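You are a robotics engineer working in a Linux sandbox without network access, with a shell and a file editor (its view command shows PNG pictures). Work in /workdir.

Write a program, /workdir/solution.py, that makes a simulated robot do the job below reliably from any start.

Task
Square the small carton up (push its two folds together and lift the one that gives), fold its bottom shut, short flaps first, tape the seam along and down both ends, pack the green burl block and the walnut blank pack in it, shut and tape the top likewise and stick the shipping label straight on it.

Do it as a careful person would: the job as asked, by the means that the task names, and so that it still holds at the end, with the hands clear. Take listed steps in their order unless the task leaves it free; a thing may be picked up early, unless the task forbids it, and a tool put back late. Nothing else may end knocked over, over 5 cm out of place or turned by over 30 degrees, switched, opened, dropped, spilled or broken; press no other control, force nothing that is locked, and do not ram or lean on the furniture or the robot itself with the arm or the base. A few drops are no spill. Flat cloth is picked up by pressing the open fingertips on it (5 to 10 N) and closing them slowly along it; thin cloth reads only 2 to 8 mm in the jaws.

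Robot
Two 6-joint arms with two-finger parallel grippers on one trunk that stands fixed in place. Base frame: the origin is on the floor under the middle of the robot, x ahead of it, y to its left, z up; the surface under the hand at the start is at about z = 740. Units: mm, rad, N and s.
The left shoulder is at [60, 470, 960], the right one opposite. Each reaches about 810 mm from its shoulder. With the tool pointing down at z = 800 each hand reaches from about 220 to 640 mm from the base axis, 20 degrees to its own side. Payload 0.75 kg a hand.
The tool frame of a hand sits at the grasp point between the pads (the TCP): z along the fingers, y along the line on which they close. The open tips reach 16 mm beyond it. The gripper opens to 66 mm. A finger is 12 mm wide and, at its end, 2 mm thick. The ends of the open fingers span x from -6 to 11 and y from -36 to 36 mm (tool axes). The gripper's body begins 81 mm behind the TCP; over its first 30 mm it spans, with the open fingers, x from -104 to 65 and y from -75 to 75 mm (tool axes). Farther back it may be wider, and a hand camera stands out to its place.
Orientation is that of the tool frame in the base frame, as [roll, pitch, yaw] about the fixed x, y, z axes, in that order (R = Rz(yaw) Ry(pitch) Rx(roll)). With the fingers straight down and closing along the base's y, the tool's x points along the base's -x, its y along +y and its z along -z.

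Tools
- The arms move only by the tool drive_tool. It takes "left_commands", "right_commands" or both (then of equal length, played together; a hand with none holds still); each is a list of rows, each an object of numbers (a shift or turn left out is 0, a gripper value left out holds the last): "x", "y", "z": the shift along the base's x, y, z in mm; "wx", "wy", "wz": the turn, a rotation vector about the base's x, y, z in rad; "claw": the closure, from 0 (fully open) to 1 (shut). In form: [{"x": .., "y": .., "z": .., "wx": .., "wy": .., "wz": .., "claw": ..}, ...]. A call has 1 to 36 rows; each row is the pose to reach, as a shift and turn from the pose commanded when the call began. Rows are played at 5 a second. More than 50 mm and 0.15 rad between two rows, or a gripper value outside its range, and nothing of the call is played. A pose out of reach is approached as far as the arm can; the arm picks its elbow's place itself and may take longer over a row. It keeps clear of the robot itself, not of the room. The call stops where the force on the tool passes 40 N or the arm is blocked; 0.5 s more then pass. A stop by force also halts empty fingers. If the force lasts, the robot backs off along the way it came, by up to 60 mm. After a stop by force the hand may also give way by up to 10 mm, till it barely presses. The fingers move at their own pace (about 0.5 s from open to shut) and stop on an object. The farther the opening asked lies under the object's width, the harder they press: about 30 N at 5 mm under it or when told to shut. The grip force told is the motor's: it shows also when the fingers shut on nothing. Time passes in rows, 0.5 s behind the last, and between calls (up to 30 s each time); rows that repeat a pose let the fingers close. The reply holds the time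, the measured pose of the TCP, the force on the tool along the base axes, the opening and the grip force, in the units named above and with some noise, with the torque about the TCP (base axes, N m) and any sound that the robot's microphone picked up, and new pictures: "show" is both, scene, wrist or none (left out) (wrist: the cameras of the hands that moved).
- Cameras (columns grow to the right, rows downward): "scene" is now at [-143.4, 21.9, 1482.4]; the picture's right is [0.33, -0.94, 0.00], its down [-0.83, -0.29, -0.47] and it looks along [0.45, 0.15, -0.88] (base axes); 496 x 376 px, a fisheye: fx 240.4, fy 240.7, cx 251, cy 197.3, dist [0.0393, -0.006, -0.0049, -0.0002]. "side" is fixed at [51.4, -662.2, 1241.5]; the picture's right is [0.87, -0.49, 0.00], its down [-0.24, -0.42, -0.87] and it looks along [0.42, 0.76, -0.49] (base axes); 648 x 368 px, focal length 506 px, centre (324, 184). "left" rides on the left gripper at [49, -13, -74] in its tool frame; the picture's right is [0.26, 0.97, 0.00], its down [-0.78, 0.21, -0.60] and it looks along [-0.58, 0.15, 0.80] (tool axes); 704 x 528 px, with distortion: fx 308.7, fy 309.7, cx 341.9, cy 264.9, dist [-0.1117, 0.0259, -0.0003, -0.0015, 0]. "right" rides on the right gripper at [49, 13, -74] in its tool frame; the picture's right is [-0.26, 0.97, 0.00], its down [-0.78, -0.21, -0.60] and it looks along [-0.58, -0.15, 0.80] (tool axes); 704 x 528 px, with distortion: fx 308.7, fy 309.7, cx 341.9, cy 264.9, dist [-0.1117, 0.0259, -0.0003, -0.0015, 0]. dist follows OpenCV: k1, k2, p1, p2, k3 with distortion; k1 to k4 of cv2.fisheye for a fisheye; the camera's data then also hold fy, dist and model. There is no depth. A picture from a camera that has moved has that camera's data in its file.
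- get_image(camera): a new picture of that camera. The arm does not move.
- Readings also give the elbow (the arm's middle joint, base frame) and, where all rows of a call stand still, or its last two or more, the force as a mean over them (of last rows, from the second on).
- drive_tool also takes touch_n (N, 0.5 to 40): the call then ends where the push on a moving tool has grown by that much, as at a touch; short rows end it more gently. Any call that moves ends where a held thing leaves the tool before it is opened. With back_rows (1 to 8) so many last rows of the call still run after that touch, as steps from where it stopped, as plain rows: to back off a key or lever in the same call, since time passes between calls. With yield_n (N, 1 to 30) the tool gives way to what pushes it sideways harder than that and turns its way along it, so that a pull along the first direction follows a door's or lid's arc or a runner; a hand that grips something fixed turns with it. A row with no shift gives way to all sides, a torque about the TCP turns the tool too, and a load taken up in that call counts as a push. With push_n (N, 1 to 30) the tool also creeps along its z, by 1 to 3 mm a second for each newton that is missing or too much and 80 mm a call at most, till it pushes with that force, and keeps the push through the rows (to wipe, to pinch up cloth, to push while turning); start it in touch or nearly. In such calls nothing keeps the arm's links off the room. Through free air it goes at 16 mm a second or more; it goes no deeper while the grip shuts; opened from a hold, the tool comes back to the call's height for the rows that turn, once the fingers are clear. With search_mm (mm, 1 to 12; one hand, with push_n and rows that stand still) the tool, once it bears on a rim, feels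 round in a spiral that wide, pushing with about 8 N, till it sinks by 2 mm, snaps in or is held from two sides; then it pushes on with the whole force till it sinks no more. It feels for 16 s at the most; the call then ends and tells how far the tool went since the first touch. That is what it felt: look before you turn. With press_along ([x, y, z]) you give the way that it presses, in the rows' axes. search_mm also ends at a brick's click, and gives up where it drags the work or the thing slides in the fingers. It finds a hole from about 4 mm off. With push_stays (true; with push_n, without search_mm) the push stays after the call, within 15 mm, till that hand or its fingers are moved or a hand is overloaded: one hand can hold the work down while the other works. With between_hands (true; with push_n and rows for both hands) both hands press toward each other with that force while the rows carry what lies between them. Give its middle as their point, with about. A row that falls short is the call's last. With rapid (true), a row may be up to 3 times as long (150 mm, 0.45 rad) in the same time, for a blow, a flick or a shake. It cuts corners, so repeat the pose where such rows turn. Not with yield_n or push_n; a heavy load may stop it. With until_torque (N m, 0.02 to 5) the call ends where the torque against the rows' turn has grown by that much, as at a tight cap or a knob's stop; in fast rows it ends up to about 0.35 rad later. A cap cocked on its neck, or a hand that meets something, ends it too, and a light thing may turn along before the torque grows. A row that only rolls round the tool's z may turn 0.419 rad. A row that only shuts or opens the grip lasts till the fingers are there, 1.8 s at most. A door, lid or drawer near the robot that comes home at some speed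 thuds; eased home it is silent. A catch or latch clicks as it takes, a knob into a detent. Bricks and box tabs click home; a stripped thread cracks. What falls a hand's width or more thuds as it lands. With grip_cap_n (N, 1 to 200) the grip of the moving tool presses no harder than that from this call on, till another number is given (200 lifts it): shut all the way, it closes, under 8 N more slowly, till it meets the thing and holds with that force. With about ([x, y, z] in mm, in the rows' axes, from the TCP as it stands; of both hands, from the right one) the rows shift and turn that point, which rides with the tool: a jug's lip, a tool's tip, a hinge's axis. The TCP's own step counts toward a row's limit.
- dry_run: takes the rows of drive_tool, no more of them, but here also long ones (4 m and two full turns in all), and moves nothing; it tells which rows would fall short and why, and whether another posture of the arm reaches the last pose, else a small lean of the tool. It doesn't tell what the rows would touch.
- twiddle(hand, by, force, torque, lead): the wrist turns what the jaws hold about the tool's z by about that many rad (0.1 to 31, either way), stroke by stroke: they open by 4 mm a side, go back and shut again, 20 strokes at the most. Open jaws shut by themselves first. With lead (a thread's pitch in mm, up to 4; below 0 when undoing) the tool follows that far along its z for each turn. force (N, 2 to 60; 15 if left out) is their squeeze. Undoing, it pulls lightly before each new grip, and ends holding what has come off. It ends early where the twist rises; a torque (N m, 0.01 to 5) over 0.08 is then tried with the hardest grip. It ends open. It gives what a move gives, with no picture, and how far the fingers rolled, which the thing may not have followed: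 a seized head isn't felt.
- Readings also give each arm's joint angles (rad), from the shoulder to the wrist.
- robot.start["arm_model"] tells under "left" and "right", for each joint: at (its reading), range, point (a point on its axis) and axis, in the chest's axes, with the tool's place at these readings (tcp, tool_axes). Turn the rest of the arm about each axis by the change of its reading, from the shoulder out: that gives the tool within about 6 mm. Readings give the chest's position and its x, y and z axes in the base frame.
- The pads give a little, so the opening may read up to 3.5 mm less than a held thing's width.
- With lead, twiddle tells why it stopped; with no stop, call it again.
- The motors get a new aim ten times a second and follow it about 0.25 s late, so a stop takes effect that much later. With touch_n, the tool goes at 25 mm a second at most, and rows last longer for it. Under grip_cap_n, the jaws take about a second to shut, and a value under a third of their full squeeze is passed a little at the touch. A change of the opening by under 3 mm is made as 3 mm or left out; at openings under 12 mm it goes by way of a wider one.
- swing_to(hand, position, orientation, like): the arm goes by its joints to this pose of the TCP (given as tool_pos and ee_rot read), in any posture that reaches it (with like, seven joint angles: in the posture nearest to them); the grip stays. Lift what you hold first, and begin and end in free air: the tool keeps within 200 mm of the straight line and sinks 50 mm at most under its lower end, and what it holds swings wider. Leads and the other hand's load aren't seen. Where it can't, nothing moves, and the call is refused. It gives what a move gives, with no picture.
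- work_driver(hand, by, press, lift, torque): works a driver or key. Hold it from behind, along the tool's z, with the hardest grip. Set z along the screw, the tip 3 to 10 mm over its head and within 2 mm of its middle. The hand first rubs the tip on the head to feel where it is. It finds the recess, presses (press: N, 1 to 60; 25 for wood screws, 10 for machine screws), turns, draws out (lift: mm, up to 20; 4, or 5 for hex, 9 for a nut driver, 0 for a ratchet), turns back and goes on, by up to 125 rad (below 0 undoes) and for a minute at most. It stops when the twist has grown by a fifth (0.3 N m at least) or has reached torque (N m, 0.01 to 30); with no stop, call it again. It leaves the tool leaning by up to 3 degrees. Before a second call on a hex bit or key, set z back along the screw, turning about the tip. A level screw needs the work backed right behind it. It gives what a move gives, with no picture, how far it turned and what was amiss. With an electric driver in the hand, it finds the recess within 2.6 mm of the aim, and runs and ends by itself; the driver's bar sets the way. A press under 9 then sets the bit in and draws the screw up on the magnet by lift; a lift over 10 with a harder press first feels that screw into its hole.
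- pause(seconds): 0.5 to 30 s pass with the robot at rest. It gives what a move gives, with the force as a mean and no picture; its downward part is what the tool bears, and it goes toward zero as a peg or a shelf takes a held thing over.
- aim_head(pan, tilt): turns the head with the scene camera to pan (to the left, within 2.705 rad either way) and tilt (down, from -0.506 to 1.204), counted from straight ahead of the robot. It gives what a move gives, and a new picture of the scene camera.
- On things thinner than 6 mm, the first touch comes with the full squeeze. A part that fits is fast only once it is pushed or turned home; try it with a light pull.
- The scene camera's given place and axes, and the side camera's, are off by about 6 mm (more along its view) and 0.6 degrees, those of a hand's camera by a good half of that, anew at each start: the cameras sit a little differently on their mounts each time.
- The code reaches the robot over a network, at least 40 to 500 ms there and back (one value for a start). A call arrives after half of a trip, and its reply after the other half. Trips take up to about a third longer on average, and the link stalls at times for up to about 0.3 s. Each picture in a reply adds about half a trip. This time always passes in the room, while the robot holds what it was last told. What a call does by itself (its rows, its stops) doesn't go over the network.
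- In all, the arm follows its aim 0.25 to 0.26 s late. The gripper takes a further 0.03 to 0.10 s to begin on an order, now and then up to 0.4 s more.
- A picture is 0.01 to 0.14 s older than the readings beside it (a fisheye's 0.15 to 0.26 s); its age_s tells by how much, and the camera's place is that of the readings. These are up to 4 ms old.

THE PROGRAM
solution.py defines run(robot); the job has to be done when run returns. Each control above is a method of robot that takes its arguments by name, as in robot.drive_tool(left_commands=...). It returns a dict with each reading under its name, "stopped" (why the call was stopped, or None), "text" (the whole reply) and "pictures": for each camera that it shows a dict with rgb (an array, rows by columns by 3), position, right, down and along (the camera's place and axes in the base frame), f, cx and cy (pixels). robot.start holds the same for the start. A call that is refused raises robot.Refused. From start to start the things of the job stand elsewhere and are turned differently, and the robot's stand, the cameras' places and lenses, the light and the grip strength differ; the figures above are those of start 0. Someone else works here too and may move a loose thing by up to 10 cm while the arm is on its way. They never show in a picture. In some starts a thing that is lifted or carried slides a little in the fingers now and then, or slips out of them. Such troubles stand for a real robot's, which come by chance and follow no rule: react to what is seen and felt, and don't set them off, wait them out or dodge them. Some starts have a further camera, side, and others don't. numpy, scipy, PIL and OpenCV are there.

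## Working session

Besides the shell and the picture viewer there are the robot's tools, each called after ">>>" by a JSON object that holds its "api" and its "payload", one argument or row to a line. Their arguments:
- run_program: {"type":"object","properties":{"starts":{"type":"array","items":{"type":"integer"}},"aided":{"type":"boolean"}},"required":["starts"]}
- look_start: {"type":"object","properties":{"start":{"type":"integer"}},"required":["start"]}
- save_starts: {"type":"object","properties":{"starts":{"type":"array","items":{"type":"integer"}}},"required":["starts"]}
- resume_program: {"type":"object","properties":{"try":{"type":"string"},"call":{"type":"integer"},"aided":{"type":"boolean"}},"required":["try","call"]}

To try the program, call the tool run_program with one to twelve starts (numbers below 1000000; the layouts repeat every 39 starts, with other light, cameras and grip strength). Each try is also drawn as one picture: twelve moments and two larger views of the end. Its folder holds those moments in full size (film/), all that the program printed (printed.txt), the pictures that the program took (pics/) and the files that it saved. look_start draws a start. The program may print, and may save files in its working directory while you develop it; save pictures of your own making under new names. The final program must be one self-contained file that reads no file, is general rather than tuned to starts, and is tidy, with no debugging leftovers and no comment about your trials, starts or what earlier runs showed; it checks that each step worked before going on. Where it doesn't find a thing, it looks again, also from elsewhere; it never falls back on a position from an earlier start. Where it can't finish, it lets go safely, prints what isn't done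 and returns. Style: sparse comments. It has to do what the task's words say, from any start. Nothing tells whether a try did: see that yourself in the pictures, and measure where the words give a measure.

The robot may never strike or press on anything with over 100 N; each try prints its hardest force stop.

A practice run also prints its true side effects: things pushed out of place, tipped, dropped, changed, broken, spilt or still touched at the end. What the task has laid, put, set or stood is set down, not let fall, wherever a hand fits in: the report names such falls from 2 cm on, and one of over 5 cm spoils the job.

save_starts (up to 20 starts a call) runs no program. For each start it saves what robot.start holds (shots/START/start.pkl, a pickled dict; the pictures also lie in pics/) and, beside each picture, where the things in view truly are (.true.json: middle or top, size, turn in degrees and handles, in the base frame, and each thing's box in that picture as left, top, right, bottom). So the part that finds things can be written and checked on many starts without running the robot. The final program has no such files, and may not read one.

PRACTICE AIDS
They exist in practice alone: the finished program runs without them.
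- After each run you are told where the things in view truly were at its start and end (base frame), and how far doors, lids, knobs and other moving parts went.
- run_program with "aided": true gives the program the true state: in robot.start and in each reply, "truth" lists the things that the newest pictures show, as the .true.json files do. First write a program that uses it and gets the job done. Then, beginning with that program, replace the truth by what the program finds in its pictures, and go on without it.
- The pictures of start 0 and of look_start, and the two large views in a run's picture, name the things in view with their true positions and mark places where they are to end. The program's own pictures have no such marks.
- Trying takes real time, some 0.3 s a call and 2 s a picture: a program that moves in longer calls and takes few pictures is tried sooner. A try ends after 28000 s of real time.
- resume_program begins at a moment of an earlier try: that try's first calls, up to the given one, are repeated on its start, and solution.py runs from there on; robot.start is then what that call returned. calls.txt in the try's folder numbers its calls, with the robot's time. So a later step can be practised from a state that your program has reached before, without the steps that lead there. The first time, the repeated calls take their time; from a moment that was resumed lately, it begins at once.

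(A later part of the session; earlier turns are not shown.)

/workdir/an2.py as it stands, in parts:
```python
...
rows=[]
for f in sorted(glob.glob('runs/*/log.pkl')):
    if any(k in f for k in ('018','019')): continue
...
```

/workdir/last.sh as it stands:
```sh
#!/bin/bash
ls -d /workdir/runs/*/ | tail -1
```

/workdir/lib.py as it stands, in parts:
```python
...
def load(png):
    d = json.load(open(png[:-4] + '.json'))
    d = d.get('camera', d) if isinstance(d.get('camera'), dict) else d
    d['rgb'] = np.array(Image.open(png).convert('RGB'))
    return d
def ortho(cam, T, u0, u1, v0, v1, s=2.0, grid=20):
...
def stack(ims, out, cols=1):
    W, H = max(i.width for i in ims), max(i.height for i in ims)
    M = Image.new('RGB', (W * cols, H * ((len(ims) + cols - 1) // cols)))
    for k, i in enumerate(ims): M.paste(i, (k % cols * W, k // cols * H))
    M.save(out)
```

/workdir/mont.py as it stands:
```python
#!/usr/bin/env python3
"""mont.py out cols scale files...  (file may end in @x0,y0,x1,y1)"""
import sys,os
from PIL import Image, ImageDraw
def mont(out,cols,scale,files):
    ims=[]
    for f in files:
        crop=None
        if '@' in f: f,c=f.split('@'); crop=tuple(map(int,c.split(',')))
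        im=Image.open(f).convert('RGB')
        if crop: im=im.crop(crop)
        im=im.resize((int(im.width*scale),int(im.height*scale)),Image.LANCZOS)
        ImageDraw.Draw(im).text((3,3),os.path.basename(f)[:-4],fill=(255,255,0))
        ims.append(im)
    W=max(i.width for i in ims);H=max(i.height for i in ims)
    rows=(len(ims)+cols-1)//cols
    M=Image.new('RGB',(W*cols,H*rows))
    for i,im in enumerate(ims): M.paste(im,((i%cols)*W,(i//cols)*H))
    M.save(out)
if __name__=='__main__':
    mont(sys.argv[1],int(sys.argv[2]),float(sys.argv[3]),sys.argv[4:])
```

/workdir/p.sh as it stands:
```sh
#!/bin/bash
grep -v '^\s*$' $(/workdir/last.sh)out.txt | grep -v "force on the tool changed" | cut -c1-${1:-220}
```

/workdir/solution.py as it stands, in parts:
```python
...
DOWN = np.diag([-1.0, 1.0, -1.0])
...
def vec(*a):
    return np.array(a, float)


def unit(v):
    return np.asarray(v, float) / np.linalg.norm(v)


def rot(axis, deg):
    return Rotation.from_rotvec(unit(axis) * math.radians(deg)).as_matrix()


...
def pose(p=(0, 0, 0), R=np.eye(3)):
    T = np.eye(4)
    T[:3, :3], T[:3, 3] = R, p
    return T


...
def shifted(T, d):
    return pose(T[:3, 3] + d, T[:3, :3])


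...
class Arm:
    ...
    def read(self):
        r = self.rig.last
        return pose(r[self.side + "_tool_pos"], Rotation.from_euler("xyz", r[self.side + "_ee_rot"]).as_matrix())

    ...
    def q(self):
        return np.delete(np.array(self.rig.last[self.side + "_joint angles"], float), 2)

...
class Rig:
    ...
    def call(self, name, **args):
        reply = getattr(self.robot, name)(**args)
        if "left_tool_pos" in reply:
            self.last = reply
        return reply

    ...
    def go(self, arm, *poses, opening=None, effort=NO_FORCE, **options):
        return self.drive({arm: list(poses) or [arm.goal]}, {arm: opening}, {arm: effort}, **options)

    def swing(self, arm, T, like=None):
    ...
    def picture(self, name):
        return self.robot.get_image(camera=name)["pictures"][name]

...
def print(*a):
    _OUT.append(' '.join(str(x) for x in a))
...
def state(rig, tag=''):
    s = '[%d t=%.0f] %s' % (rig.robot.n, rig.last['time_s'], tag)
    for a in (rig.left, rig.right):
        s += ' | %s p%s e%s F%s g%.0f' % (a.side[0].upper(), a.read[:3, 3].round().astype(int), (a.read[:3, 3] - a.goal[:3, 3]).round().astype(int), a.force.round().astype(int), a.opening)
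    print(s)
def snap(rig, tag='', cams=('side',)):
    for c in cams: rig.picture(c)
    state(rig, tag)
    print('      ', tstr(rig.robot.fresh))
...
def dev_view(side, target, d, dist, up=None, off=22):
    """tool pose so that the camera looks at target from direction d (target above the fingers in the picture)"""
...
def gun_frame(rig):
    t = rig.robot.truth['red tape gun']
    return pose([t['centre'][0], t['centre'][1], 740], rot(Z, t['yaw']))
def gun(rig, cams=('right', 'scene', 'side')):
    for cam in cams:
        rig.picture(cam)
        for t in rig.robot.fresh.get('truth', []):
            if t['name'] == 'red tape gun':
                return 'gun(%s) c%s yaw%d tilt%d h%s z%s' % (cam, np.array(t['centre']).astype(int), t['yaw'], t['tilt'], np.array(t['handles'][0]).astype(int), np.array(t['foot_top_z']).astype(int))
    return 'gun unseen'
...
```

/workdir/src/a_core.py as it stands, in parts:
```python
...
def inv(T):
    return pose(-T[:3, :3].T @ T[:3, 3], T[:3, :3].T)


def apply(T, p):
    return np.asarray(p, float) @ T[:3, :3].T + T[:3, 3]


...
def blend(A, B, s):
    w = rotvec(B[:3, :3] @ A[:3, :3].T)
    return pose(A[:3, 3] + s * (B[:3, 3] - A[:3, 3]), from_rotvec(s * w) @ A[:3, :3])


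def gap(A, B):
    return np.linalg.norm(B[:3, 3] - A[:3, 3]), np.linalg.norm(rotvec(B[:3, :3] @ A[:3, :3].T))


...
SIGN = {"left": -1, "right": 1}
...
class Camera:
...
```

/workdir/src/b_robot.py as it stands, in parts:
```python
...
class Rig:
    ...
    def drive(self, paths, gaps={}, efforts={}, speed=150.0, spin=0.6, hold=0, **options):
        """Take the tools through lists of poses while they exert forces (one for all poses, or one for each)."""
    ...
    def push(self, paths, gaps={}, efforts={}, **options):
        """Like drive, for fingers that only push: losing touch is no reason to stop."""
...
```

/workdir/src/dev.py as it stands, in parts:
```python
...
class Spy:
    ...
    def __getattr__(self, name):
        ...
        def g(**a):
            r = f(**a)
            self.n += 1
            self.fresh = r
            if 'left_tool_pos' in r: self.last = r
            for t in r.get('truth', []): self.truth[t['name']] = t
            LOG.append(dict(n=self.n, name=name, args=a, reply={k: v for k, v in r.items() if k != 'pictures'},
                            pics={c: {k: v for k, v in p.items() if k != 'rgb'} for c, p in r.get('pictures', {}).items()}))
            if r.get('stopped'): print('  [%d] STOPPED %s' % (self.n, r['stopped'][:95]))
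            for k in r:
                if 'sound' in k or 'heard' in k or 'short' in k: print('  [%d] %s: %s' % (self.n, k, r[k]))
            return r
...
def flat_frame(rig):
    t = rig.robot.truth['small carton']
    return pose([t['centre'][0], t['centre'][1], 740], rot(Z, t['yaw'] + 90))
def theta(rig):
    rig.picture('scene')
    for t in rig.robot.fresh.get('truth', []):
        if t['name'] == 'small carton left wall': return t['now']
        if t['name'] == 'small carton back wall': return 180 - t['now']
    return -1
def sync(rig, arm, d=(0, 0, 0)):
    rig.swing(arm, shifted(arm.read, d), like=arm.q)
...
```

```bash
cd /workdir
cat > ex/gunlib.py <<'E'
ROLLER = vec(141.5, -50.5, 29)
GRIP = pose(vec(-42, -17, 33), DOWN)
def gunpose(p, lean, travel=-X):
    v = -unit(travel); u = -Z; w = np.cross(u, v)
    R = rot(w, -lean) @ np.column_stack([u, v, w])
    return pose(p - R @ ROLLER, R) @ GRIP
def pick_gun(rig, over=(480, -520)):
    R = rig.right
    rig.swing(R, pose([*over, 930], DOWN))
    print(gun(rig))
    T = gun_frame(rig) @ GRIP
    rig.go(R, shifted(T, 100 * Z), shifted(T, 50 * Z), T, opening=50)
    rig.go(R, opening=0, hold=4)
    R.weight = 4.5
    rig.go(R, shifted(T, 40 * Z), speed=60)
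    rig.go(R, shifted(T, 240 * Z))
def watch(rig, target, d, dist, off=20):
    b = dev_view('left', target, d, dist, off=off)
    rig.swing(rig.left, b[1], like=b[2])
E
cat > ex/g2.py <<'E'
def experiment(rig):
    L, R = rig.left, rig.right
    rig.call('aim_head', pan=-0.3, tilt=0.95)
    pick_gun(rig)
    print(gun(rig))
    y = -200
    rig.go(R, pose([400, -400, 1050], rot(Z, -90) @ DOWN), gunpose(vec(490, y, 850), 0)); state(rig, 'up'); print(R.q.round(2), gun(rig, ('scene', 'side')))
    watch(rig, [440, y, 780], (0, 1, 0.45), 230)
    rig.go(R, gunpose(vec(490, y, 785), 0))
    rig.picture('left')
    rig.go(R, gunpose(vec(490, y, 750), 0), touch_n=3); state(rig, 'touch')
    z = R.read[2, 3] - gunpose(vec(0, 0, 0), 0)[2, 3]
    print('roller z', z)
    for x, lean in ((490, 0), (475, 0), (440, 0), (390, 0)):
        rig.go(R, gunpose(vec(x, y, z), lean), effort=-6 * Z, speed=50); snap(rig, 'x%d' % x, ('left',))
    for lean in (15, 30, 38):
        rig.go(R, gunpose(vec(390, y, z), lean), effort=-6 * Z, speed=50); snap(rig, 'lean%d' % lean, ('left',))
    for h in (15, 30, 60):
        rig.go(R, gunpose(vec(390, y, z + h), 38), speed=50); snap(rig, 'h%d' % h, ('left',))
    print(rig.robot.truth.keys())
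E
cat mk.sh; ./mk.sh ex/gunlib.py ex/g2.py; tail -5 solution.py
```

```text
#!/bin/bash
# mk.sh experiment.py : builds solution.py from src/[a-c]_*.py + dev.py + experiment
cd /workdir; cat src/?_*.py src/dev.py "$@" > solution.py; python3 -m py_compile solution.py
    for lean in (15, 30, 38):
        rig.go(R, gunpose(vec(390, y, z), lean), effort=-6 * Z, speed=50); snap(rig, 'lean%d' % lean, ('left',))
    for h in (15, 30, 60):
        rig.go(R, gunpose(vec(390, y, z + h), 38), speed=50); snap(rig, 'h%d' % h, ('left',))
    print(rig.robot.truth.keys())
```

>>> {"api": "run_program", "payload": {
  "starts": [1],
  "aided": true
}}

```text
start 1: the program ran to its end; ended at 39 s after 34 calls; force stops 0; side effects: ship gun is still touched; picture: runs/029_start1/film.png
truly, at the start (base frame, mm): small carton middle [395.0, -135.0, 742.0], turned -90.0 degrees; green burl block middle [335.0, 65.0, 757.0], turned -4.0 degrees; small carton inside top [350.0, -135.0, 818.0], turned -90.0 degrees; walnut blank pack middle [363.0, 146.0, 751.0], turned -14.0 degrees; shipping label middle [505.0, 140.0, 815.0], turned -90.0 degrees; label feeder middle [531.0, 140.0, 777.0], turned -90.0 degrees; maple pen blank middle [347.0, 315.0, 785.0], turned -90.0 degrees; small carton left bottom flap middle [310.0, -100.0, 748.0], turned to 0.0 degrees (shut 90.0, open 0.0); small carton front bottom flap middle [306.0, -135.0, 742.0], turned to 0.0 degrees (shut 90.0, open 0.0); maple pen blank middle [347.0, 360.0, 785.0], turned -90.0 degrees; small carton left wall middle [395.0, -100.0, 748.0], turned to 2.0 degrees (shut 90.0, open 0.0); blue sealing ring middle [281.0, 331.0, 767.0], turned -90.0 degrees; small carton back bottom flap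 middle [306.0, -285.0, 751.0], turned to 0.0 degrees (shut 90.0, open 0.0); small carton back wall middle [395.0, -285.0, 751.0], turned to 178.0 degrees (shut 90.0, open 0.0); small carton left top flap middle [480.0, -100.0, 748.0], turned to 0.0 degrees (shut 90.0, open 0.0); maple pen blank middle [347.0, 405.0, 785.0], turned -90.0 degrees
truly, at the end (base frame, mm): green burl block middle [335.0, 65.0, 757.0], turned -4.0 degrees; small carton inside top [350.0, -135.0, 818.0], turned -90.0 degrees; walnut blank pack middle [363.0, 146.0, 751.0], turned -14.0 degrees; shipping label middle [505.0, 140.0, 815.0], turned -90.0 degrees; red tape gun middle [522.0, -202.0, 897.0], turned -178.0 degrees; small carton left wall middle [395.0, -100.0, 748.0], turned to 2.0 degrees (shut 90.0, open 0.0); small carton left top flap middle [480.0, -100.0, 748.0], turned to 0.0 degrees (shut 90.0, open 0.0); small carton front top flap middle [484.0, -135.0, 742.0], turned to 0.0 degrees (shut 90.0, open 0.0); small carton left bottom flap middle [310.0, -100.0, 748.0], turned to 0.0 degrees (shut 90.0, open 0.0); small carton front bottom flap middle [306.0, -135.0, 742.0], turned to 0.0 degrees (shut 90.0, open 0.0); small carton back top flap middle [484.0, -285.0, 751.0], turned to 0.5 degrees (shut 90.0, open 0.0); small carton back wall middle [395.0, -285.0, 751.0], turned to 178.0 degrees (shut 90.0, open 0.0); carton leaflet middle [769.0, -210.0, 873.0], turned -90.0 degrees; small carton back bottom flap middle [306.0, -285.0, 751.0], turned to 0.0 degrees (shut 90.0, open 0.0); label feeder middle [531.0, 140.0, 777.0], turned -90.0 degrees; maple pen blank middle [347.0, 315.0, 785.0], turned -90.0 degrees
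truly, parts that move: small carton left bottom flap turns from 90 (shut) to 0 (open) degrees: 0 at the start, 0 to 0 on the way, 0 at the end; small carton front bottom flap turns from 90 (shut) to 0 (open) degrees: 0 at the start, 0 to 0 on the way, 0 at the end; small carton left wall turns from 90 (shut) to 0 (open) degrees: 2 at the start, 2 to 2 on the way, 2 at the end; small carton back bottom flap turns from 90 (shut) to 0 (open) degrees: 0 at the start, 0 to 0 on the way, 0 at the end; small carton back wall turns from 90 (shut) to 0 (open) degrees: 178 at the start, 178 to 178 on the way, 178 at the end; small carton left top flap turns from 90 (shut) to 0 (open) degrees: 0 at the start, 0 to 0 on the way, 0 at the end; small carton back top flap turns from 90 (shut) to 0 (open) degrees: 0 at the start, 0 to 0.6 on the way, 0.5 at the end; small carton right top flap turns from 90 (shut) to 0 (open) degrees: -0 at the start, -0.1 to -0 on the way, -0.1 at the end
```

```bash
cd /workdir && ./p.sh | sed 's/| L [^|]*//' | cut -c1-250 ; ls $(./last.sh)/pics | grep png | tr '\n' ' '
```

```text
gun(right) c[ 429 -543  769] yaw5 tilt0 h[ 337 -568  769] z[740 798]
gun(right) c[ 425 -542 1007] yaw6 tilt1 h[ 334 -568 1009] z[ 975 1040]
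[9 t=18] up | R p[ 522 -204 1031] e[-2  0 -3] F[-4 -1 -3] g22
[0.1 0.6 1.6 1.6 1.4 1.1] gun(scene) c[ 542 -202  998] yaw32 tilt90 h[ 524 -203 1091] z[ 843 1152]
[14 t=24] touch | R p[ 523 -204  939] e[0 0 0] F[-1  0  0] g22
roller z 755.8
[16 t=25] x490 | R p[ 523 -204  939] e[-1  0  0] F[-1  1  4] g22
       Ktf=0.6 gun[543, -201, 906] y77 t92; label[505, 140, 815] y-90 t0; lw=2.0 rtf=-0.1 rw=2.0
[18 t=26] x475 | R p[ 511 -206  939] e[ 3 -2  0] F[4 1 2] g22
       Ktf=0.5 gun[532, -203, 906] y90 t91; lw=2.0 rtf=-0.1 rw=2.0
[20 t=28] x440 | R p[ 477 -206  939] e[ 4 -2  0] F[2 0 1] g22
       Ktf=0.5 gun[499, -203, 907] y86 t91; lw=2.0 rtf=-0.1 rw=2.0
[22 t=30] x390 | R p[ 425 -206  939] e[ 2 -2  0] F[3 0 0] g22
       Ktf=0.5 gun[448, -204, 906] y89 t91; lw=2.0 rtf=-0.1 rw=2.0
[24 t=32] lean15 | R p[ 467 -203  924] e[-3  1  0] F[-3  0  2] g22
       Ktf=0.5 gun[478, -201, 888] y179 t91; lw=2.0 rtf=-0.1 rw=2.0
[26 t=34] lean30 | R p[ 507 -204  896] e[-3  0 -2] F[-3  0  2] g22
       Ktf=0.5 gun[507, -202, 860] y-179 t91; lw=2.0 rtf=-0.1 rw=2.0
[28 t=35] lean38 | R p[ 527 -203  877] e[-3  1 -3] F[-2  1  2] g22
       Ktf=0.5 gun[519, -202, 842] y-179 t90; lw=2.0 rtf=-0.1 rw=2.0
[30 t=36] h15 | R p[ 528 -203  887] e[-2  1 -7] F[ 5  1 -7] g22
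       Ktf=0.5 gun[520, -203, 852] y-179 t90; lw=2.0 rtf=-0.1 rw=2.0
[32 t=38] h30 | R p[ 528 -204  903] e[-1  0 -7] F[ 4  1 -6] g22
       Ktf=0.5 gun[521, -202, 867] y-179 t90; lw=2.0 rtf=-0.1 rw=2.0
[34 t=39] h60 | R p[ 529 -203  933] e[ 0  1 -7] F[ 4 -1 -6] g22
       Ktf=0.5 gun[522, -202, 897] y-178 t90; lw=2.0 rtf=-0.1
dict_keys(['small carton', 'green burl block', 'small carton inside', 'walnut blank pack', 'shipping label', 'label feeder', 'maple pen blank', 'small carton left bottom flap', 'small carton front bottom flap', 'small ca
000_left.png 000_right.png 000_scene.png 000_side.png 001_scene.png 003_right.png 009_right.png 012_scene.png 015_left.png 019_left.png 021_left.png 023_left.png 026_left.png 028_left.png 030_left.png 033_left.png 035_left.png 037_left.png 039_left.png 
```

```bash
cd /workdir && P=runs/029_start1/pics && python3 mont.py v/a.png 3 0.7 $P/015_left.png $P/021_left.png $P/026_left.png $P/033_left.png $P/039_left.png $P/012_scene.png
```

```text
(no output)
```

View /workdir/v/a.png

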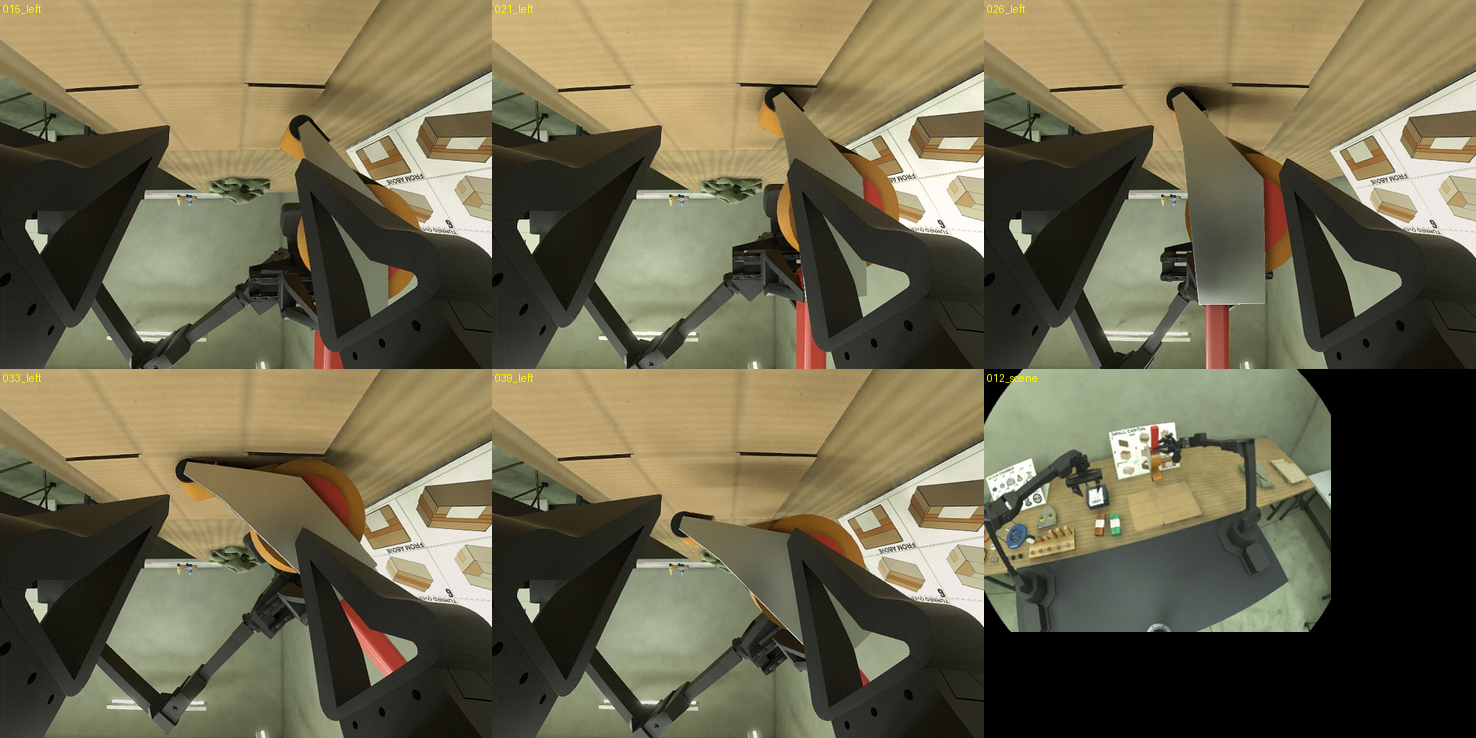

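```bash
cd /workdir && sed -n 1,16p runs/029_start1/calls.txt | cut -c1-110
cat > ex/g3.py <<'E'
def experiment(rig):
    L, R = rig.left, rig.right
    R.weight = 4.5
    y, z = -210, 756
    sync(rig, R, (0, 0, 10))
    for x, lean, F in ((430, 0, 16), (430, -40, 16), (430, 30, 16), (500, 45, 12)):
        rig.go(R, gunpose(vec(x, y, z + 25), lean))
        rig.go(R, gunpose(vec(x, y, z), lean), effort=-F * Z, speed=40, hold=8); snap(rig, 'press %d' % lean, ('left',))
        rig.go(R, gunpose(vec(x - 10, y, z), min(lean, 38)), gunpose(vec(x - 70, y, z), min(lean, 30)), effort=-F * Z, speed=25); snap(rig, 'pull', ('left',))
        rig.go(R, gunpose(vec(x - 70, y, z + 25), min(lean, 30)), speed=40); snap(rig, 'up', ('left',))
E
./mk.sh ex/gunlib.py ex/g3.py
```

```text
1 1.3 s aim_head
2 3.3 s swing_to
3 3.4 s get_image
4 5.8 s drive_tool
5 7.6 s drive_tool
6 9.1 s drive_tool
7 11.1 s drive_tool
8 11.2 s get_image
9 17.6 s drive_tool
10 17.7 s get_image
11 20.4 s swing_to
12 21.6 s drive_tool
13 21.7 s get_image
14 24.0 s drive_tool
15 25.0 s drive_tool
16 25.2 s get_image
```

>>> {"api": "resume_program", "payload": {
  "try": "029_start1",
  "call": 12,
  "aided": true
}}

```text
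start 1: the program ran to its end; ended at 54 s after 22 calls; force stops 0; side effects: ship gun is still touched; picture: runs/030_start1/film.png
truly, at the start (base frame, mm): small carton middle [395.0, -135.0, 742.0], turned -90.0 degrees; green burl block middle [335.0, 65.0, 757.0], turned -4.0 degrees; small carton inside top [350.0, -135.0, 818.0], turned -90.0 degrees; walnut blank pack middle [363.0, 146.0, 751.0], turned -14.0 degrees; shipping label middle [505.0, 140.0, 815.0], turned -90.0 degrees; label feeder middle [531.0, 140.0, 777.0], turned -90.0 degrees; maple pen blank middle [347.0, 315.0, 785.0], turned -90.0 degrees; small carton left bottom flap middle [310.0, -100.0, 748.0], turned to 0.0 degrees (shut 90.0, open 0.0); small carton front bottom flap middle [306.0, -135.0, 742.0], turned to 0.0 degrees (shut 90.0, open 0.0); maple pen blank middle [347.0, 360.0, 785.0], turned -90.0 degrees; small carton left wall middle [395.0, -100.0, 748.0], turned to 2.0 degrees (shut 90.0, open 0.0); blue sealing ring middle [281.0, 331.0, 767.0], turned -90.0 degrees; small carton back bottom flap middle [306.0, -285.0, 751.0], turned to 0.0 degrees (shut 90.0, open 0.0); small carton back wall middle [395.0, -285.0, 751.0], turned to 178.0 degrees (shut 90.0, open 0.0); small carton left top flap middle [480.0, -100.0, 748.0], turned to 0.0 degrees (shut 90.0, open 0.0); maple pen blank middle [347.0, 405.0, 785.0], turned -90.0 degrees
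truly, at the end (base frame, mm): green burl block middle [335.0, 65.0, 757.0], turned -4.0 degrees; small carton inside top [350.0, -135.0, 818.0], turned -90.0 degrees; walnut blank pack middle [363.0, 146.0, 751.0], turned -14.0 degrees; shipping label middle [505.0, 140.0, 815.0], turned -90.0 degrees; red tape gun middle [481.0, -213.0, 879.0], turned -179.0 degrees; small carton left wall middle [395.0, -100.0, 748.0], turned to 2.0 degrees (shut 90.0, open 0.0); small carton left top flap middle [480.0, -100.0, 748.0], turned to 0.0 degrees (shut 90.0, open 0.0); small carton front top flap middle [484.0, -135.0, 742.0], turned to 0.0 degrees (shut 90.0, open 0.0); small carton left bottom flap middle [310.0, -100.0, 748.0], turned to 0.0 degrees (shut 90.0, open 0.0); small carton front bottom flap middle [306.0, -135.0, 742.0], turned to 0.0 degrees (shut 90.0, open 0.0); small carton back top flap middle [484.0, -285.0, 751.0], turned to 0.5 degrees (shut 90.0, open 0.0); small carton back wall middle [395.0, -285.0, 751.0], turned to 178.0 degrees (shut 90.0, open 0.0); small carton back bottom flap middle [306.0, -285.0, 751.0], turned to 0.0 degrees (shut 90.0, open 0.0); label feeder middle [531.0, 140.0, 777.0], turned -90.0 degrees; carton leaflet middle [769.0, -210.0, 873.0], turned -90.0 degrees; maple pen blank middle [347.0, 315.0, 785.0], turned -90.0 degrees
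truly, parts that move: small carton left bottom flap turns from 90 (shut) to 0 (open) degrees: 0 at the start, 0 to 0 on the way, 0 at the end; small carton front bottom flap turns from 90 (shut) to 0 (open) degrees: 0 at the start, 0 to 0 on the way, 0 at the end; small carton left wall turns from 90 (shut) to 0 (open) degrees: 2 at the start, 2 to 2 on the way, 2 at the end; small carton back bottom flap turns from 90 (shut) to 0 (open) degrees: 0 at the start, 0 to 0 on the way, 0 at the end; small carton back wall turns from 90 (shut) to 0 (open) degrees: 178 at the start, 178 to 178 on the way, 178 at the end; small carton left top flap turns from 90 (shut) to 0 (open) degrees: 0 at the start, 0 to 0 on the way, 0 at the end; small carton back top flap turns from 90 (shut) to 0 (open) degrees: 0 at the start, 0 to 0.5 on the way, 0.5 at the end; small carton front top flap turns from 90 (shut) to 0 (open) degrees: 0 at the start, 0 to 0 on the way, 0 at the end
```

```bash
cd /workdir && ./p.sh | sed 's/| L [^|]*//' | cut -c1-150 ; python3 mont.py v/a.png 4 0.8 $(ls $(./last.sh)/pics/*left.png | tail -12 | sed 's/$/@150,0,600,300/')
```

```text
[4 t=27] press 0 | R p[ 464 -215  938] e[ 1 -1 -2] F[ 0  1 16] g22
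       gun[485, -213, 905] y154 t91; label[505, 140, 815] y-90 t0; lw=2.0
[6 t=30] pull | R p[ 398 -216  938] e[ 4 -2 -2] F[ 4 -1 10] g22
       gun[420, -215, 905] y-178 t90; lw=2.0
[8 t=32] up | R p[ 394 -214  958] e[ 0  0 -6] F[ 1  0 -6] g22
       gun[416, -213, 926] y-114 t89; lw=2.0
[11 t=37] press -40 | R p[ 338 -214  913] e[ 0  0 -5] F[-2  0  8] g22
       gun[383, -213, 903] y-2 t90; lw=2.0
[13 t=41] pull | R p[ 271 -215  913] e[ 3 -1 -5] F[2 0 1] g22
       gun[318, -214, 903] y-3 t90; lw=2.0
[15 t=42] up | R p[ 268 -214  939] e[ 1  0 -4] F[ 0  0 -7] g22
       gun[314, -213, 928] y-2 t90; lw=2.0
[18 t=49] press 30 | R p[ 546 -215  876] e[ -4  -1 -22] F[-1  0  4] g23
       gun[539, -215, 842] y-176 t89; lw=2.0
[20 t=52] pull | R p[ 477 -216  874] e[ -4  -2 -24] F[ 4  0 -1] g23
       Ktf=0.5 gun[471, -216, 841] y-177 t89; lw=2.0
[22 t=54] up | R p[ 481 -214  915] e[ 0  0 -8] F[ 3  0 -5] g22
       Ktf=0.5 gun[481, -213, 879] y-179 t90; lw=2.0
ment
    rig.go(R, gunpose(vec(x, y, z + 25), lean))
    ~~~~~~^^^^^^^^^^^^^^^^^^^^^^^^^^^^^^^^^^^^^
  File "solution.py", line 317, in go
    return self.drive({arm: list(poses) or [arm.goal]}, {arm: opening}, {arm: effort}, **options)
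           ~~~~~~~~~~^^^^^^^^^^^^^^^^^^^^^^^^^^^^^^^^^^^^^^^^^^^^^^^^^^^^^^^^^^^^^^^^^^^^^^^^^^^^
  File "solution.py", line 301, in drive
    commands = {a: a.commands(steps[a] + steps[a][-1:] * hold) for a in arms}
                   ~~~~~~~~~~^^^^^^^^^^^^^^^^^^^^^^^^^^^^^^^^^
  File "solution.py", line 242, in commands
    raise Failed(f"the {self.side} hand can't reach {T[:3, 3].round()}")
<run_path>.Failed: the right hand can't reach [ 653. -214.  887.]
```

View /workdir/v/a.png

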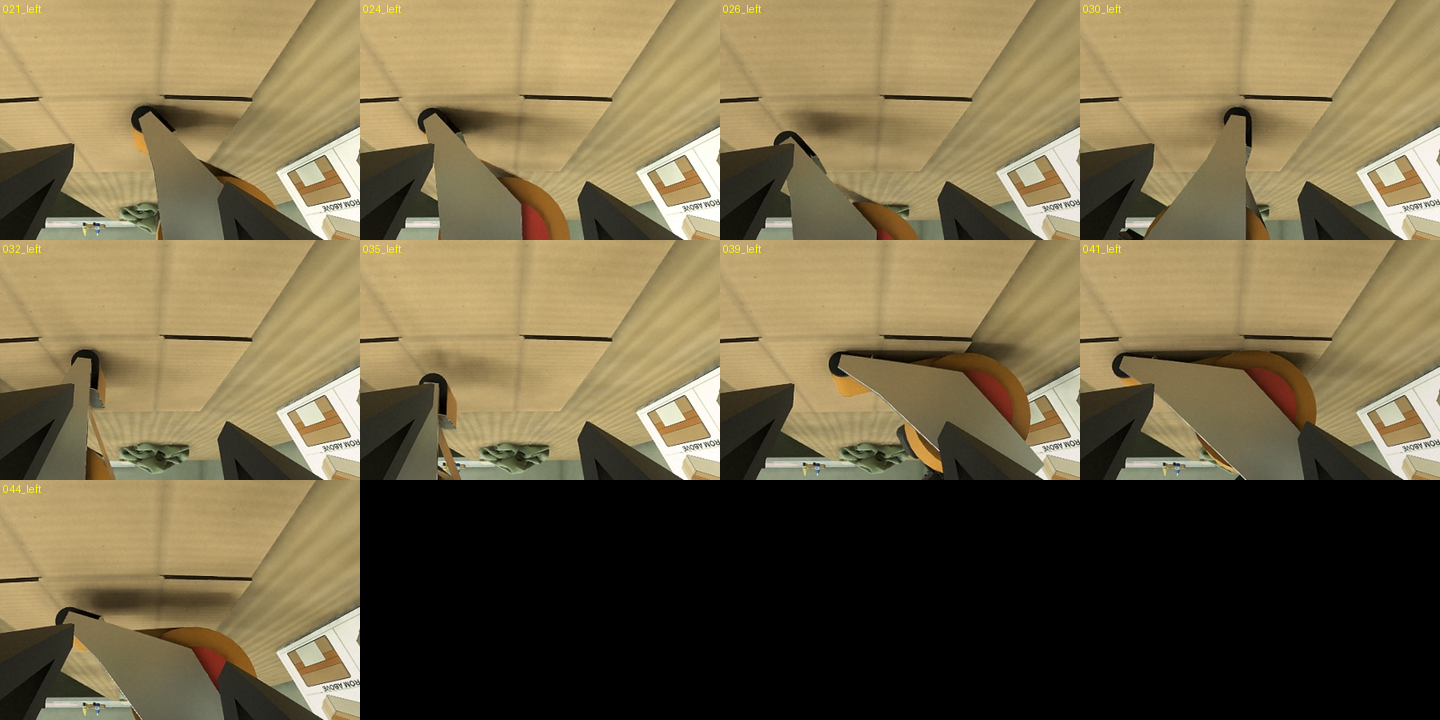

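```bash
cd /workdir
python3 - <<'E'
exec(open('/workdir/lib.py').read())
ims=[]
for s in (16,20,22,24,30,35,10,9):
    c=Camera(load('/workdir/shots/%d/pics/000_scene.png'%s))
    im=ortho(c,pose([0,0,740],rot(Z,-90)),-600,800,150,900,s=0.5,grid=100)
    ImageDraw.Draw(im).text((30,20),str(s),fill=(255,0,0))
    ims.append(im)
stack(ims,'/workdir/v/a.png',2)
E
```

```text
(no output)
```

View /workdir/v/a.png

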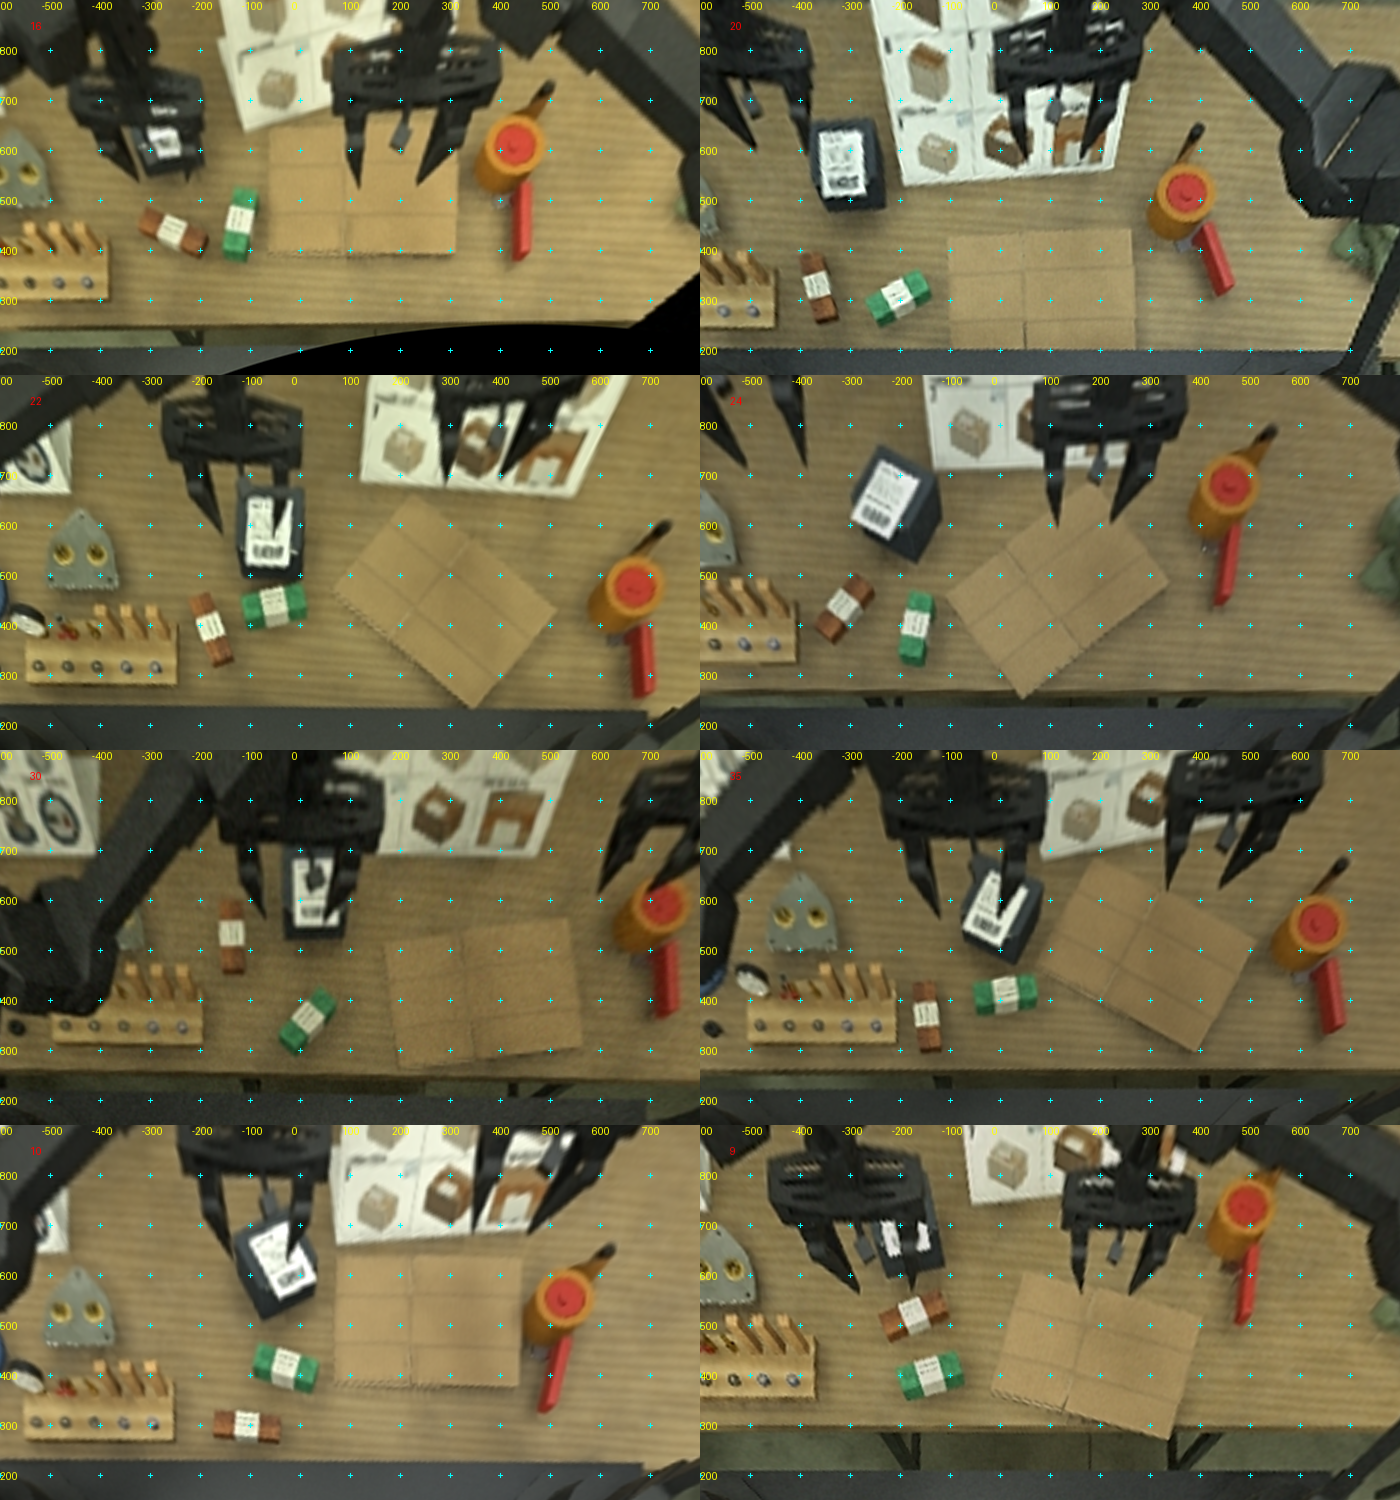

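```bash
cd /workdir
cat > ex/drag.py <<'E'
def tilted(side, tilt, turn=0):
    """Fingers leaning in from the arm's own side; turn 0 closes along y, 90 has the camera outside, -90 inside."""
    s = SIGN[side]
    return rot(X, s * tilt) @ rot(Z, s * turn) @ DOWN
def tip(p, R, o=(0, 0, 16)):
    return pose(np.asarray(p, float) - R @ np.asarray(o, float), R)
def drag(rig, C, D):
    L, R = rig.left, rig.right
    spots = {L: tip((0, 40, 10), tilted('left', 25, 90)), R: tip((0, -170, 12), tilted('right', 20, 90))}
    rig.drive({a: [shifted(C @ T, Z * 150), shifted(C @ T, Z * 40), shifted(C @ T, Z * 12)] for a, T in spots.items()}, {L: 50, R: 50})
    rig.push({a: [C @ T] for a, T in spots.items()}, efforts={L: -8 * Z, R: -8 * Z}, speed=40)
    way = [blend(C, D, s) for s in np.linspace(0, 1, 6)[1:]]
    pull = unit(D[:3, 3] - C[:3, 3] + 1e-6) * 2.5
    rig.push({a: [W @ T for W in way] for a, T in spots.items()}, efforts={L: pull - 8 * Z, R: pull - 8 * Z}, speed=80, spin=0.4)
    rig.push({a: [shifted(D @ T, Z * 60)] for a, T in spots.items()})
E
cat > ex/h1.py <<'E'
def info(rig):
    th = theta(rig)
    return '%.1f/t%d' % (th, rig.robot.truth['small carton']['tilt']), th
def contact(side, mode, tilt, g):
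    s = SIGN[side]
    if mode == 'poke': return tilted(side, tilt), vec(0, s * (g / 2 + 2), 16)
    return tilted(side, tilt, -90), vec(-3.5, 0, 16)
P, S = 'poke', 'side'
TRIALS = [((P, 25, 4), (P, 25, 17), 16), ((S, 28, 40), (P, 25, 17), 18), ((S, 28, 40), (S, 15, 40), 28), ((S, 28, 40), (S, 15, 40), 36), ((S, 35, 40), (S, 10, 40), 32),
          ((S, 22, 40), (S, 18, 40), 32), ((S, 28, 40), (P, 25, 14), 20), ((S, 28, 40), (P, 25, 20), 20), ((P, 25, 4), (S, 15, 40), 26)]
def experiment(rig):
    L, R = rig.left, rig.right
    rig.call('aim_head', pan=-0.2, tilt=0.95)
    D = pose([350, -100, 740])
    drag(rig, flat_frame(rig), D)
    for l, r, F in TRIALS:
        rig.picture('scene')
        C = flat_frame(rig)
        if gap(C, D)[0] > 30 or gap(C, D)[1] > 0.15:
            print('off', C[:3, 3], rig.robot.truth['small carton']['yaw']); drag(rig, C, D); rig.picture('scene'); C = flat_frame(rig)
        ey = C[:3, 1]
        (RL, ol), (RR, orr) = contact('left', *l), contact('right', *r)
        lp = lambda y, z: C @ tip((0, y, z), RL, ol)
        rp = lambda y, z: C @ tip((0, y, z), RR, orr)
        rig.drive({L: [lp(124, 60), lp(124, 12)], R: [rp(-285, 60), rp(-285, 12)]}, {L: l[2], R: r[2]})
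        rig.go(L, shifted(L.goal, -25 * Z), touch_n=3)
        rig.go(R, shifted(R.goal, -25 * Z), touch_n=3)
        rig.push({L: [L.goal], R: [R.goal]}, efforts={L: -5 * Z, R: -3 * Z})
        zl, zr = (apply(inv(C), apply(a.read, o))[2] for a, o in ((L, ol), (R, orr)))
        rig.push({L: [lp(112, zl)], R: [rp(-263 - (r[0] == P) * r[2] * 0.9, zr)]}, efforts={L: -6 * Z - 8 * ey, R: -3 * Z + 8 * ey}, speed=30)
        L0, R0 = L.read, R.read
        hs = [0, 28, 28, 28, 34, 34]
        Fs = [8, 8, F, F, F, 12]
        stop = rig.push({L: [L0] * 6, R: [shifted(R0, Z * h) for h in hs]}, efforts={L: [-ey * f - 6 * Z for f in Fs], R: [ey * f for f in Fs]}, speed=25)
        s, th = info(rig)
        out = '%s %s F%d: z0 %.0f %.0f dL%s dR%s FL%s FR%s ' % (l, r, F, zl, zr, *(np.round(v).astype(int) for v in (L.read[:3, 3] - L0[:3, 3], R.read[:3, 3] - R0[:3, 3], L.force, R.force))) + s
        rig.push({L: [L0], R: [shifted(R0, Z * 2)]}, efforts={L: -ey * 2, R: ey * 2}, speed=40)
        rig.push({L: [shifted(L0, ey * 20), shifted(L0, ey * 20 + Z * 50)], R: [shifted(R0, -ey * 25), shifted(R0, -ey * 25 + Z * 50)]}, speed=60)
        s, th = info(rig)
        print(out.replace("'", '').replace(',', ''), 'rest', s)
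        if rig.robot.truth['small carton']['tilt'] > 0: print('STUCK'); return
        if max(gap(a.read, a.goal)[0] for a in (L, R)) > 12: state(rig, 'LOST'); return
        if th > 2.3:
            rig.go(R, rp(-100, 70), rp(-100, 35))
            rig.go(R, rp(-100, 0), touch_n=8); rig.go(R, rp(-100, 60))
E
./mk.sh ex/drag.py ex/h1.py
```

```text
(no output)
```

>>> {"api": "run_program", "payload": {
  "starts": [32],
  "aided": true
}}

```text
start 32: the program ran to its end; ended at 90 s after 50 calls; force stops 0; side effects: none; picture: runs/031_start32/film.png
truly, at the start (base frame, mm): small carton middle [417.0, -20.0, 742.0], turned -84.0 degrees; green burl block middle [390.0, 190.0, 757.0], turned -5.0 degrees; small carton inside top [373.0, -24.0, 818.0], turned -84.0 degrees; walnut blank pack middle [404.0, 340.0, 751.0], turned 96.0 degrees; shipping label middle [584.0, 305.0, 815.0], turned -118.0 degrees; small carton front bottom flap middle [329.0, -29.0, 742.0], turned to 0.0 degrees (shut 90.0, open 0.0); small carton left bottom flap middle [329.0, 6.0, 748.0], turned to 0.0 degrees (shut 90.0, open 0.0); small carton back bottom flap middle [345.0, -178.0, 751.0], turned to 0.0 degrees (shut 90.0, open 0.0); small carton left wall middle [413.0, 15.0, 748.0], turned to 2.0 degrees (shut 90.0, open 0.0); maple pen blank middle [397.0, 465.0, 785.0], turned -90.0 degrees; small carton back wall middle [433.0, -169.0, 751.0], turned to 178.0 degrees (shut 90.0, open 0.0); maple pen blank middle [397.0, 510.0, 785.0], turned -90.0 degrees; label feeder middle [607.0, 292.0, 777.0], turned -118.0 degrees; blue sealing ring middle [331.0, 481.0, 767.0], turned -90.0 degrees; small carton left top flap middle [498.0, 24.0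, 748.0], turned to 0.0 degrees (shut 90.0, open 0.0); small carton front top flap middle [505.0, -10.0, 742.0], turned to 0.0 degrees (shut 90.0, open 0.0)
truly, at the end (base frame, mm): small carton middle [349.0, -69.0, 742.0], turned -82.0 degrees; green burl block middle [390.0, 190.0, 757.0], turned -5.0 degrees; small carton inside top [305.0, -76.0, 818.0], turned -82.0 degrees; walnut blank pack middle [404.0, 340.0, 751.0], turned 96.0 degrees; shipping label middle [584.0, 305.0, 815.0], turned -118.0 degrees; small carton left wall middle [344.0, -34.0, 748.0], turned to 2.0 degrees (shut 90.0, open 0.0); red tape gun middle [512.0, -422.0, 769.0], turned 35.0 degrees; small carton left top flap middle [428.0, -22.0, 748.0], turned to 0.1 degrees (shut 90.0, open 0.0); small carton left bottom flap middle [260.0, -47.0, 748.0], turned to 0.1 degrees (shut 90.0, open 0.0); small carton right wall middle [375.0, -253.0, 744.0], turned to 2.0 degrees (shut 90.0, open 0.0); small carton right top flap middle [459.0, -240.0, 744.0], turned to -0.0 degrees (shut 90.0, open 0.0); small carton front top flap middle [437.0, -57.0, 742.0], turned to 0.1 degrees (shut 90.0, open 0.0); small carton front bottom flap middle [261.0, -82.0, 742.0], turned to 0.0 degrees (shut 90.0, open 0.0); small carton right bottom flap middle [291.0, -264.0, 744.0], turned to -0.1 degrees (shut 90.0, open 0.0); small carton back wall middle [370.0, -218.0, 751.0], turned to 178.0 degrees (shut 90.0, open 0.0); small carton back top flap middle [458.0, -205.0, 751.0], turned to 0.3 degrees (shut 90.0, open 0.0)
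truly, parts that move: small carton front bottom flap turns from 90 (shut) to 0 (open) degrees: 0 at the start, 0 to 0 on the way, 0 at the end; small carton left bottom flap turns from 90 (shut) to 0 (open) degrees: 0 at the start, 0 to 0.1 on the way, 0.1 at the end; small carton back bottom flap turns from 90 (shut) to 0 (open) degrees: 0 at the start, 0 to 0.3 on the way, 0.3 at the end; small carton left wall turns from 90 (shut) to 0 (open) degrees: 2 at the start, 2 to 2 on the way, 2 at the end; small carton back wall turns from 90 (shut) to 0 (open) degrees: 178 at the start, 178 to 178 on the way, 178 at the end; small carton left top flap turns from 90 (shut) to 0 (open) degrees: 0 at the start, 0 to 0.1 on the way, 0.1 at the end; small carton front top flap turns from 90 (shut) to 0 (open) degrees: 0 at the start, 0 to 0.1 on the way, 0.1 at the end; small carton back top flap turns from 90 (shut) to 0 (open) degrees: 0 at the start, -0.1 to 0.3 on the way, 0.3 at the end
```

```bash
cd /workdir && ./p.sh | cut -c1-200
```

```text
(poke 25 4) (poke 25 17) F16: z0 1 13 dL[-19 -16   1] dR[ 0 20 38] FL[ 1 -2 -2] FR[ 1  0 -1] 2.0/t0 rest 2.0/t0
(side 28 40) (poke 25 17) F18: z0 -2 14 dL[-15 -18   8] dR[-3 21 37] FL[ 1 -2 -1] FR[ 0  1 -2] 2.0/t0 rest 2.0/t0
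(side 28 40) (side 15 40) F28: z0 -2 1 dL[-11 -18  14] dR[ 1 20 38] FL[ 1 -1  0] FR[-1  0 -1] 2.0/t0 rest 2.0/t0
(side 28 40) (side 15 40) F36: z0 -2 1 dL[-11 -18  14] dR[ 6 18 40] FL[ 1 -1  0] FR[ 0  0 -1] 2.0/t0 rest 2.0/t0
off [349. -69. 740.] -82.0
           ~~~~^^^^^^^^^^^
  File "solution.py", line 441, in drag
    rig.drive({a: [shifted(C @ T, Z * 150), shifted(C @ T, Z * 40), shifted(C @ T, Z * 12)] for a, T in spots.items()}, {L: 50, R: 50})
    ~~~~~~~~~^^^^^^^^^^^^^^^^^^^^^^^^^^^^^^^^^^^^^^^^^^^^^^^^^^^^^^^^^^^^^^^^^^^^^^^^^^^^^^^^^^^^^^^^^^^^^^^^^^^^^^^^^^^^^^^^^^^^^^^^^^
  File "solution.py", line 301, in drive
    commands = {a: a.commands(steps[a] + steps[a][-1:] * hold) for a in arms}
                   ~~~~~~~~~~^^^^^^^^^^^^^^^^^^^^^^^^^^^^^^^^^
  File "solution.py", line 242, in commands
    raise Failed(f"the {self.side} hand can't reach {T[:3, 3].round()}")
<run_path>.Failed: the left hand can't reach [336.  34. 836.]
```

```bash
cd /workdir && cat > lg.py <<'E'
import pickle,sys,subprocess,numpy as np
d=subprocess.getoutput('./last.sh') if len(sys.argv)<4 else sys.argv[3]
for e in pickle.load(open(d+'/log.pkl','rb')):
    r=e['reply']
    if int(sys.argv[1])<=e['n']<=int(sys.argv[2]) and e['name']!='get_image':
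        f=lambda k:str(np.round(r[k]).astype(int).tolist()).replace(',','')
        print(e['n'],e['name'][:5],'L',f('left_tool_pos'),f('left_contact_force'),'R',f('right_tool_pos'),f('right_contact_force'),(r.get('stopped') or '')[:30])
E
python3 lg.py 2 17
```

```text
2 drive L [412 26 783] [0 -1 2] R [436 -194 787] [0 0 1] 
3 drive L [409 28 765] [-3 4 11] R [433 -196 771] [-1 -2 11] 
4 drive L [362 -45 765] [2 7 10] R [347 -277 772] [3 1 2] 
5 drive L [344 -54 819] [0 0 -2] R [351 -275 834] [-1 -1 -1] 
7 drive L [362 43 772] [0 0 1] R [390 -391 775] [0 0 1] 
8 drive L [362 43 754] [0 0 3] R [390 -392 774] [0 0 0] stopped in row 1 (left hand): 
9 drive L [362 44 754] [-1 2 5] R [390 -392 761] [0 -1 5] stopped in row 1 (right hand):
10 drive L [362 43 754] [0 0 6] R [394 -392 763] [-1 0 1] 
11 drive L [352 24 759] [-2 4 1] R [385 -373 766] [-1 0 -1] 
12 drive L [333 9 760] [1 -2 -2] R [384 -353 804] [1 0 -1] 
14 drive L [344 16 761] [1 -2 -2] R [390 -367 773] [-2 1 2] 
15 drive L [347 44 808] [0 0 -1] R [391 -399 818] [0 1 -1] 
```

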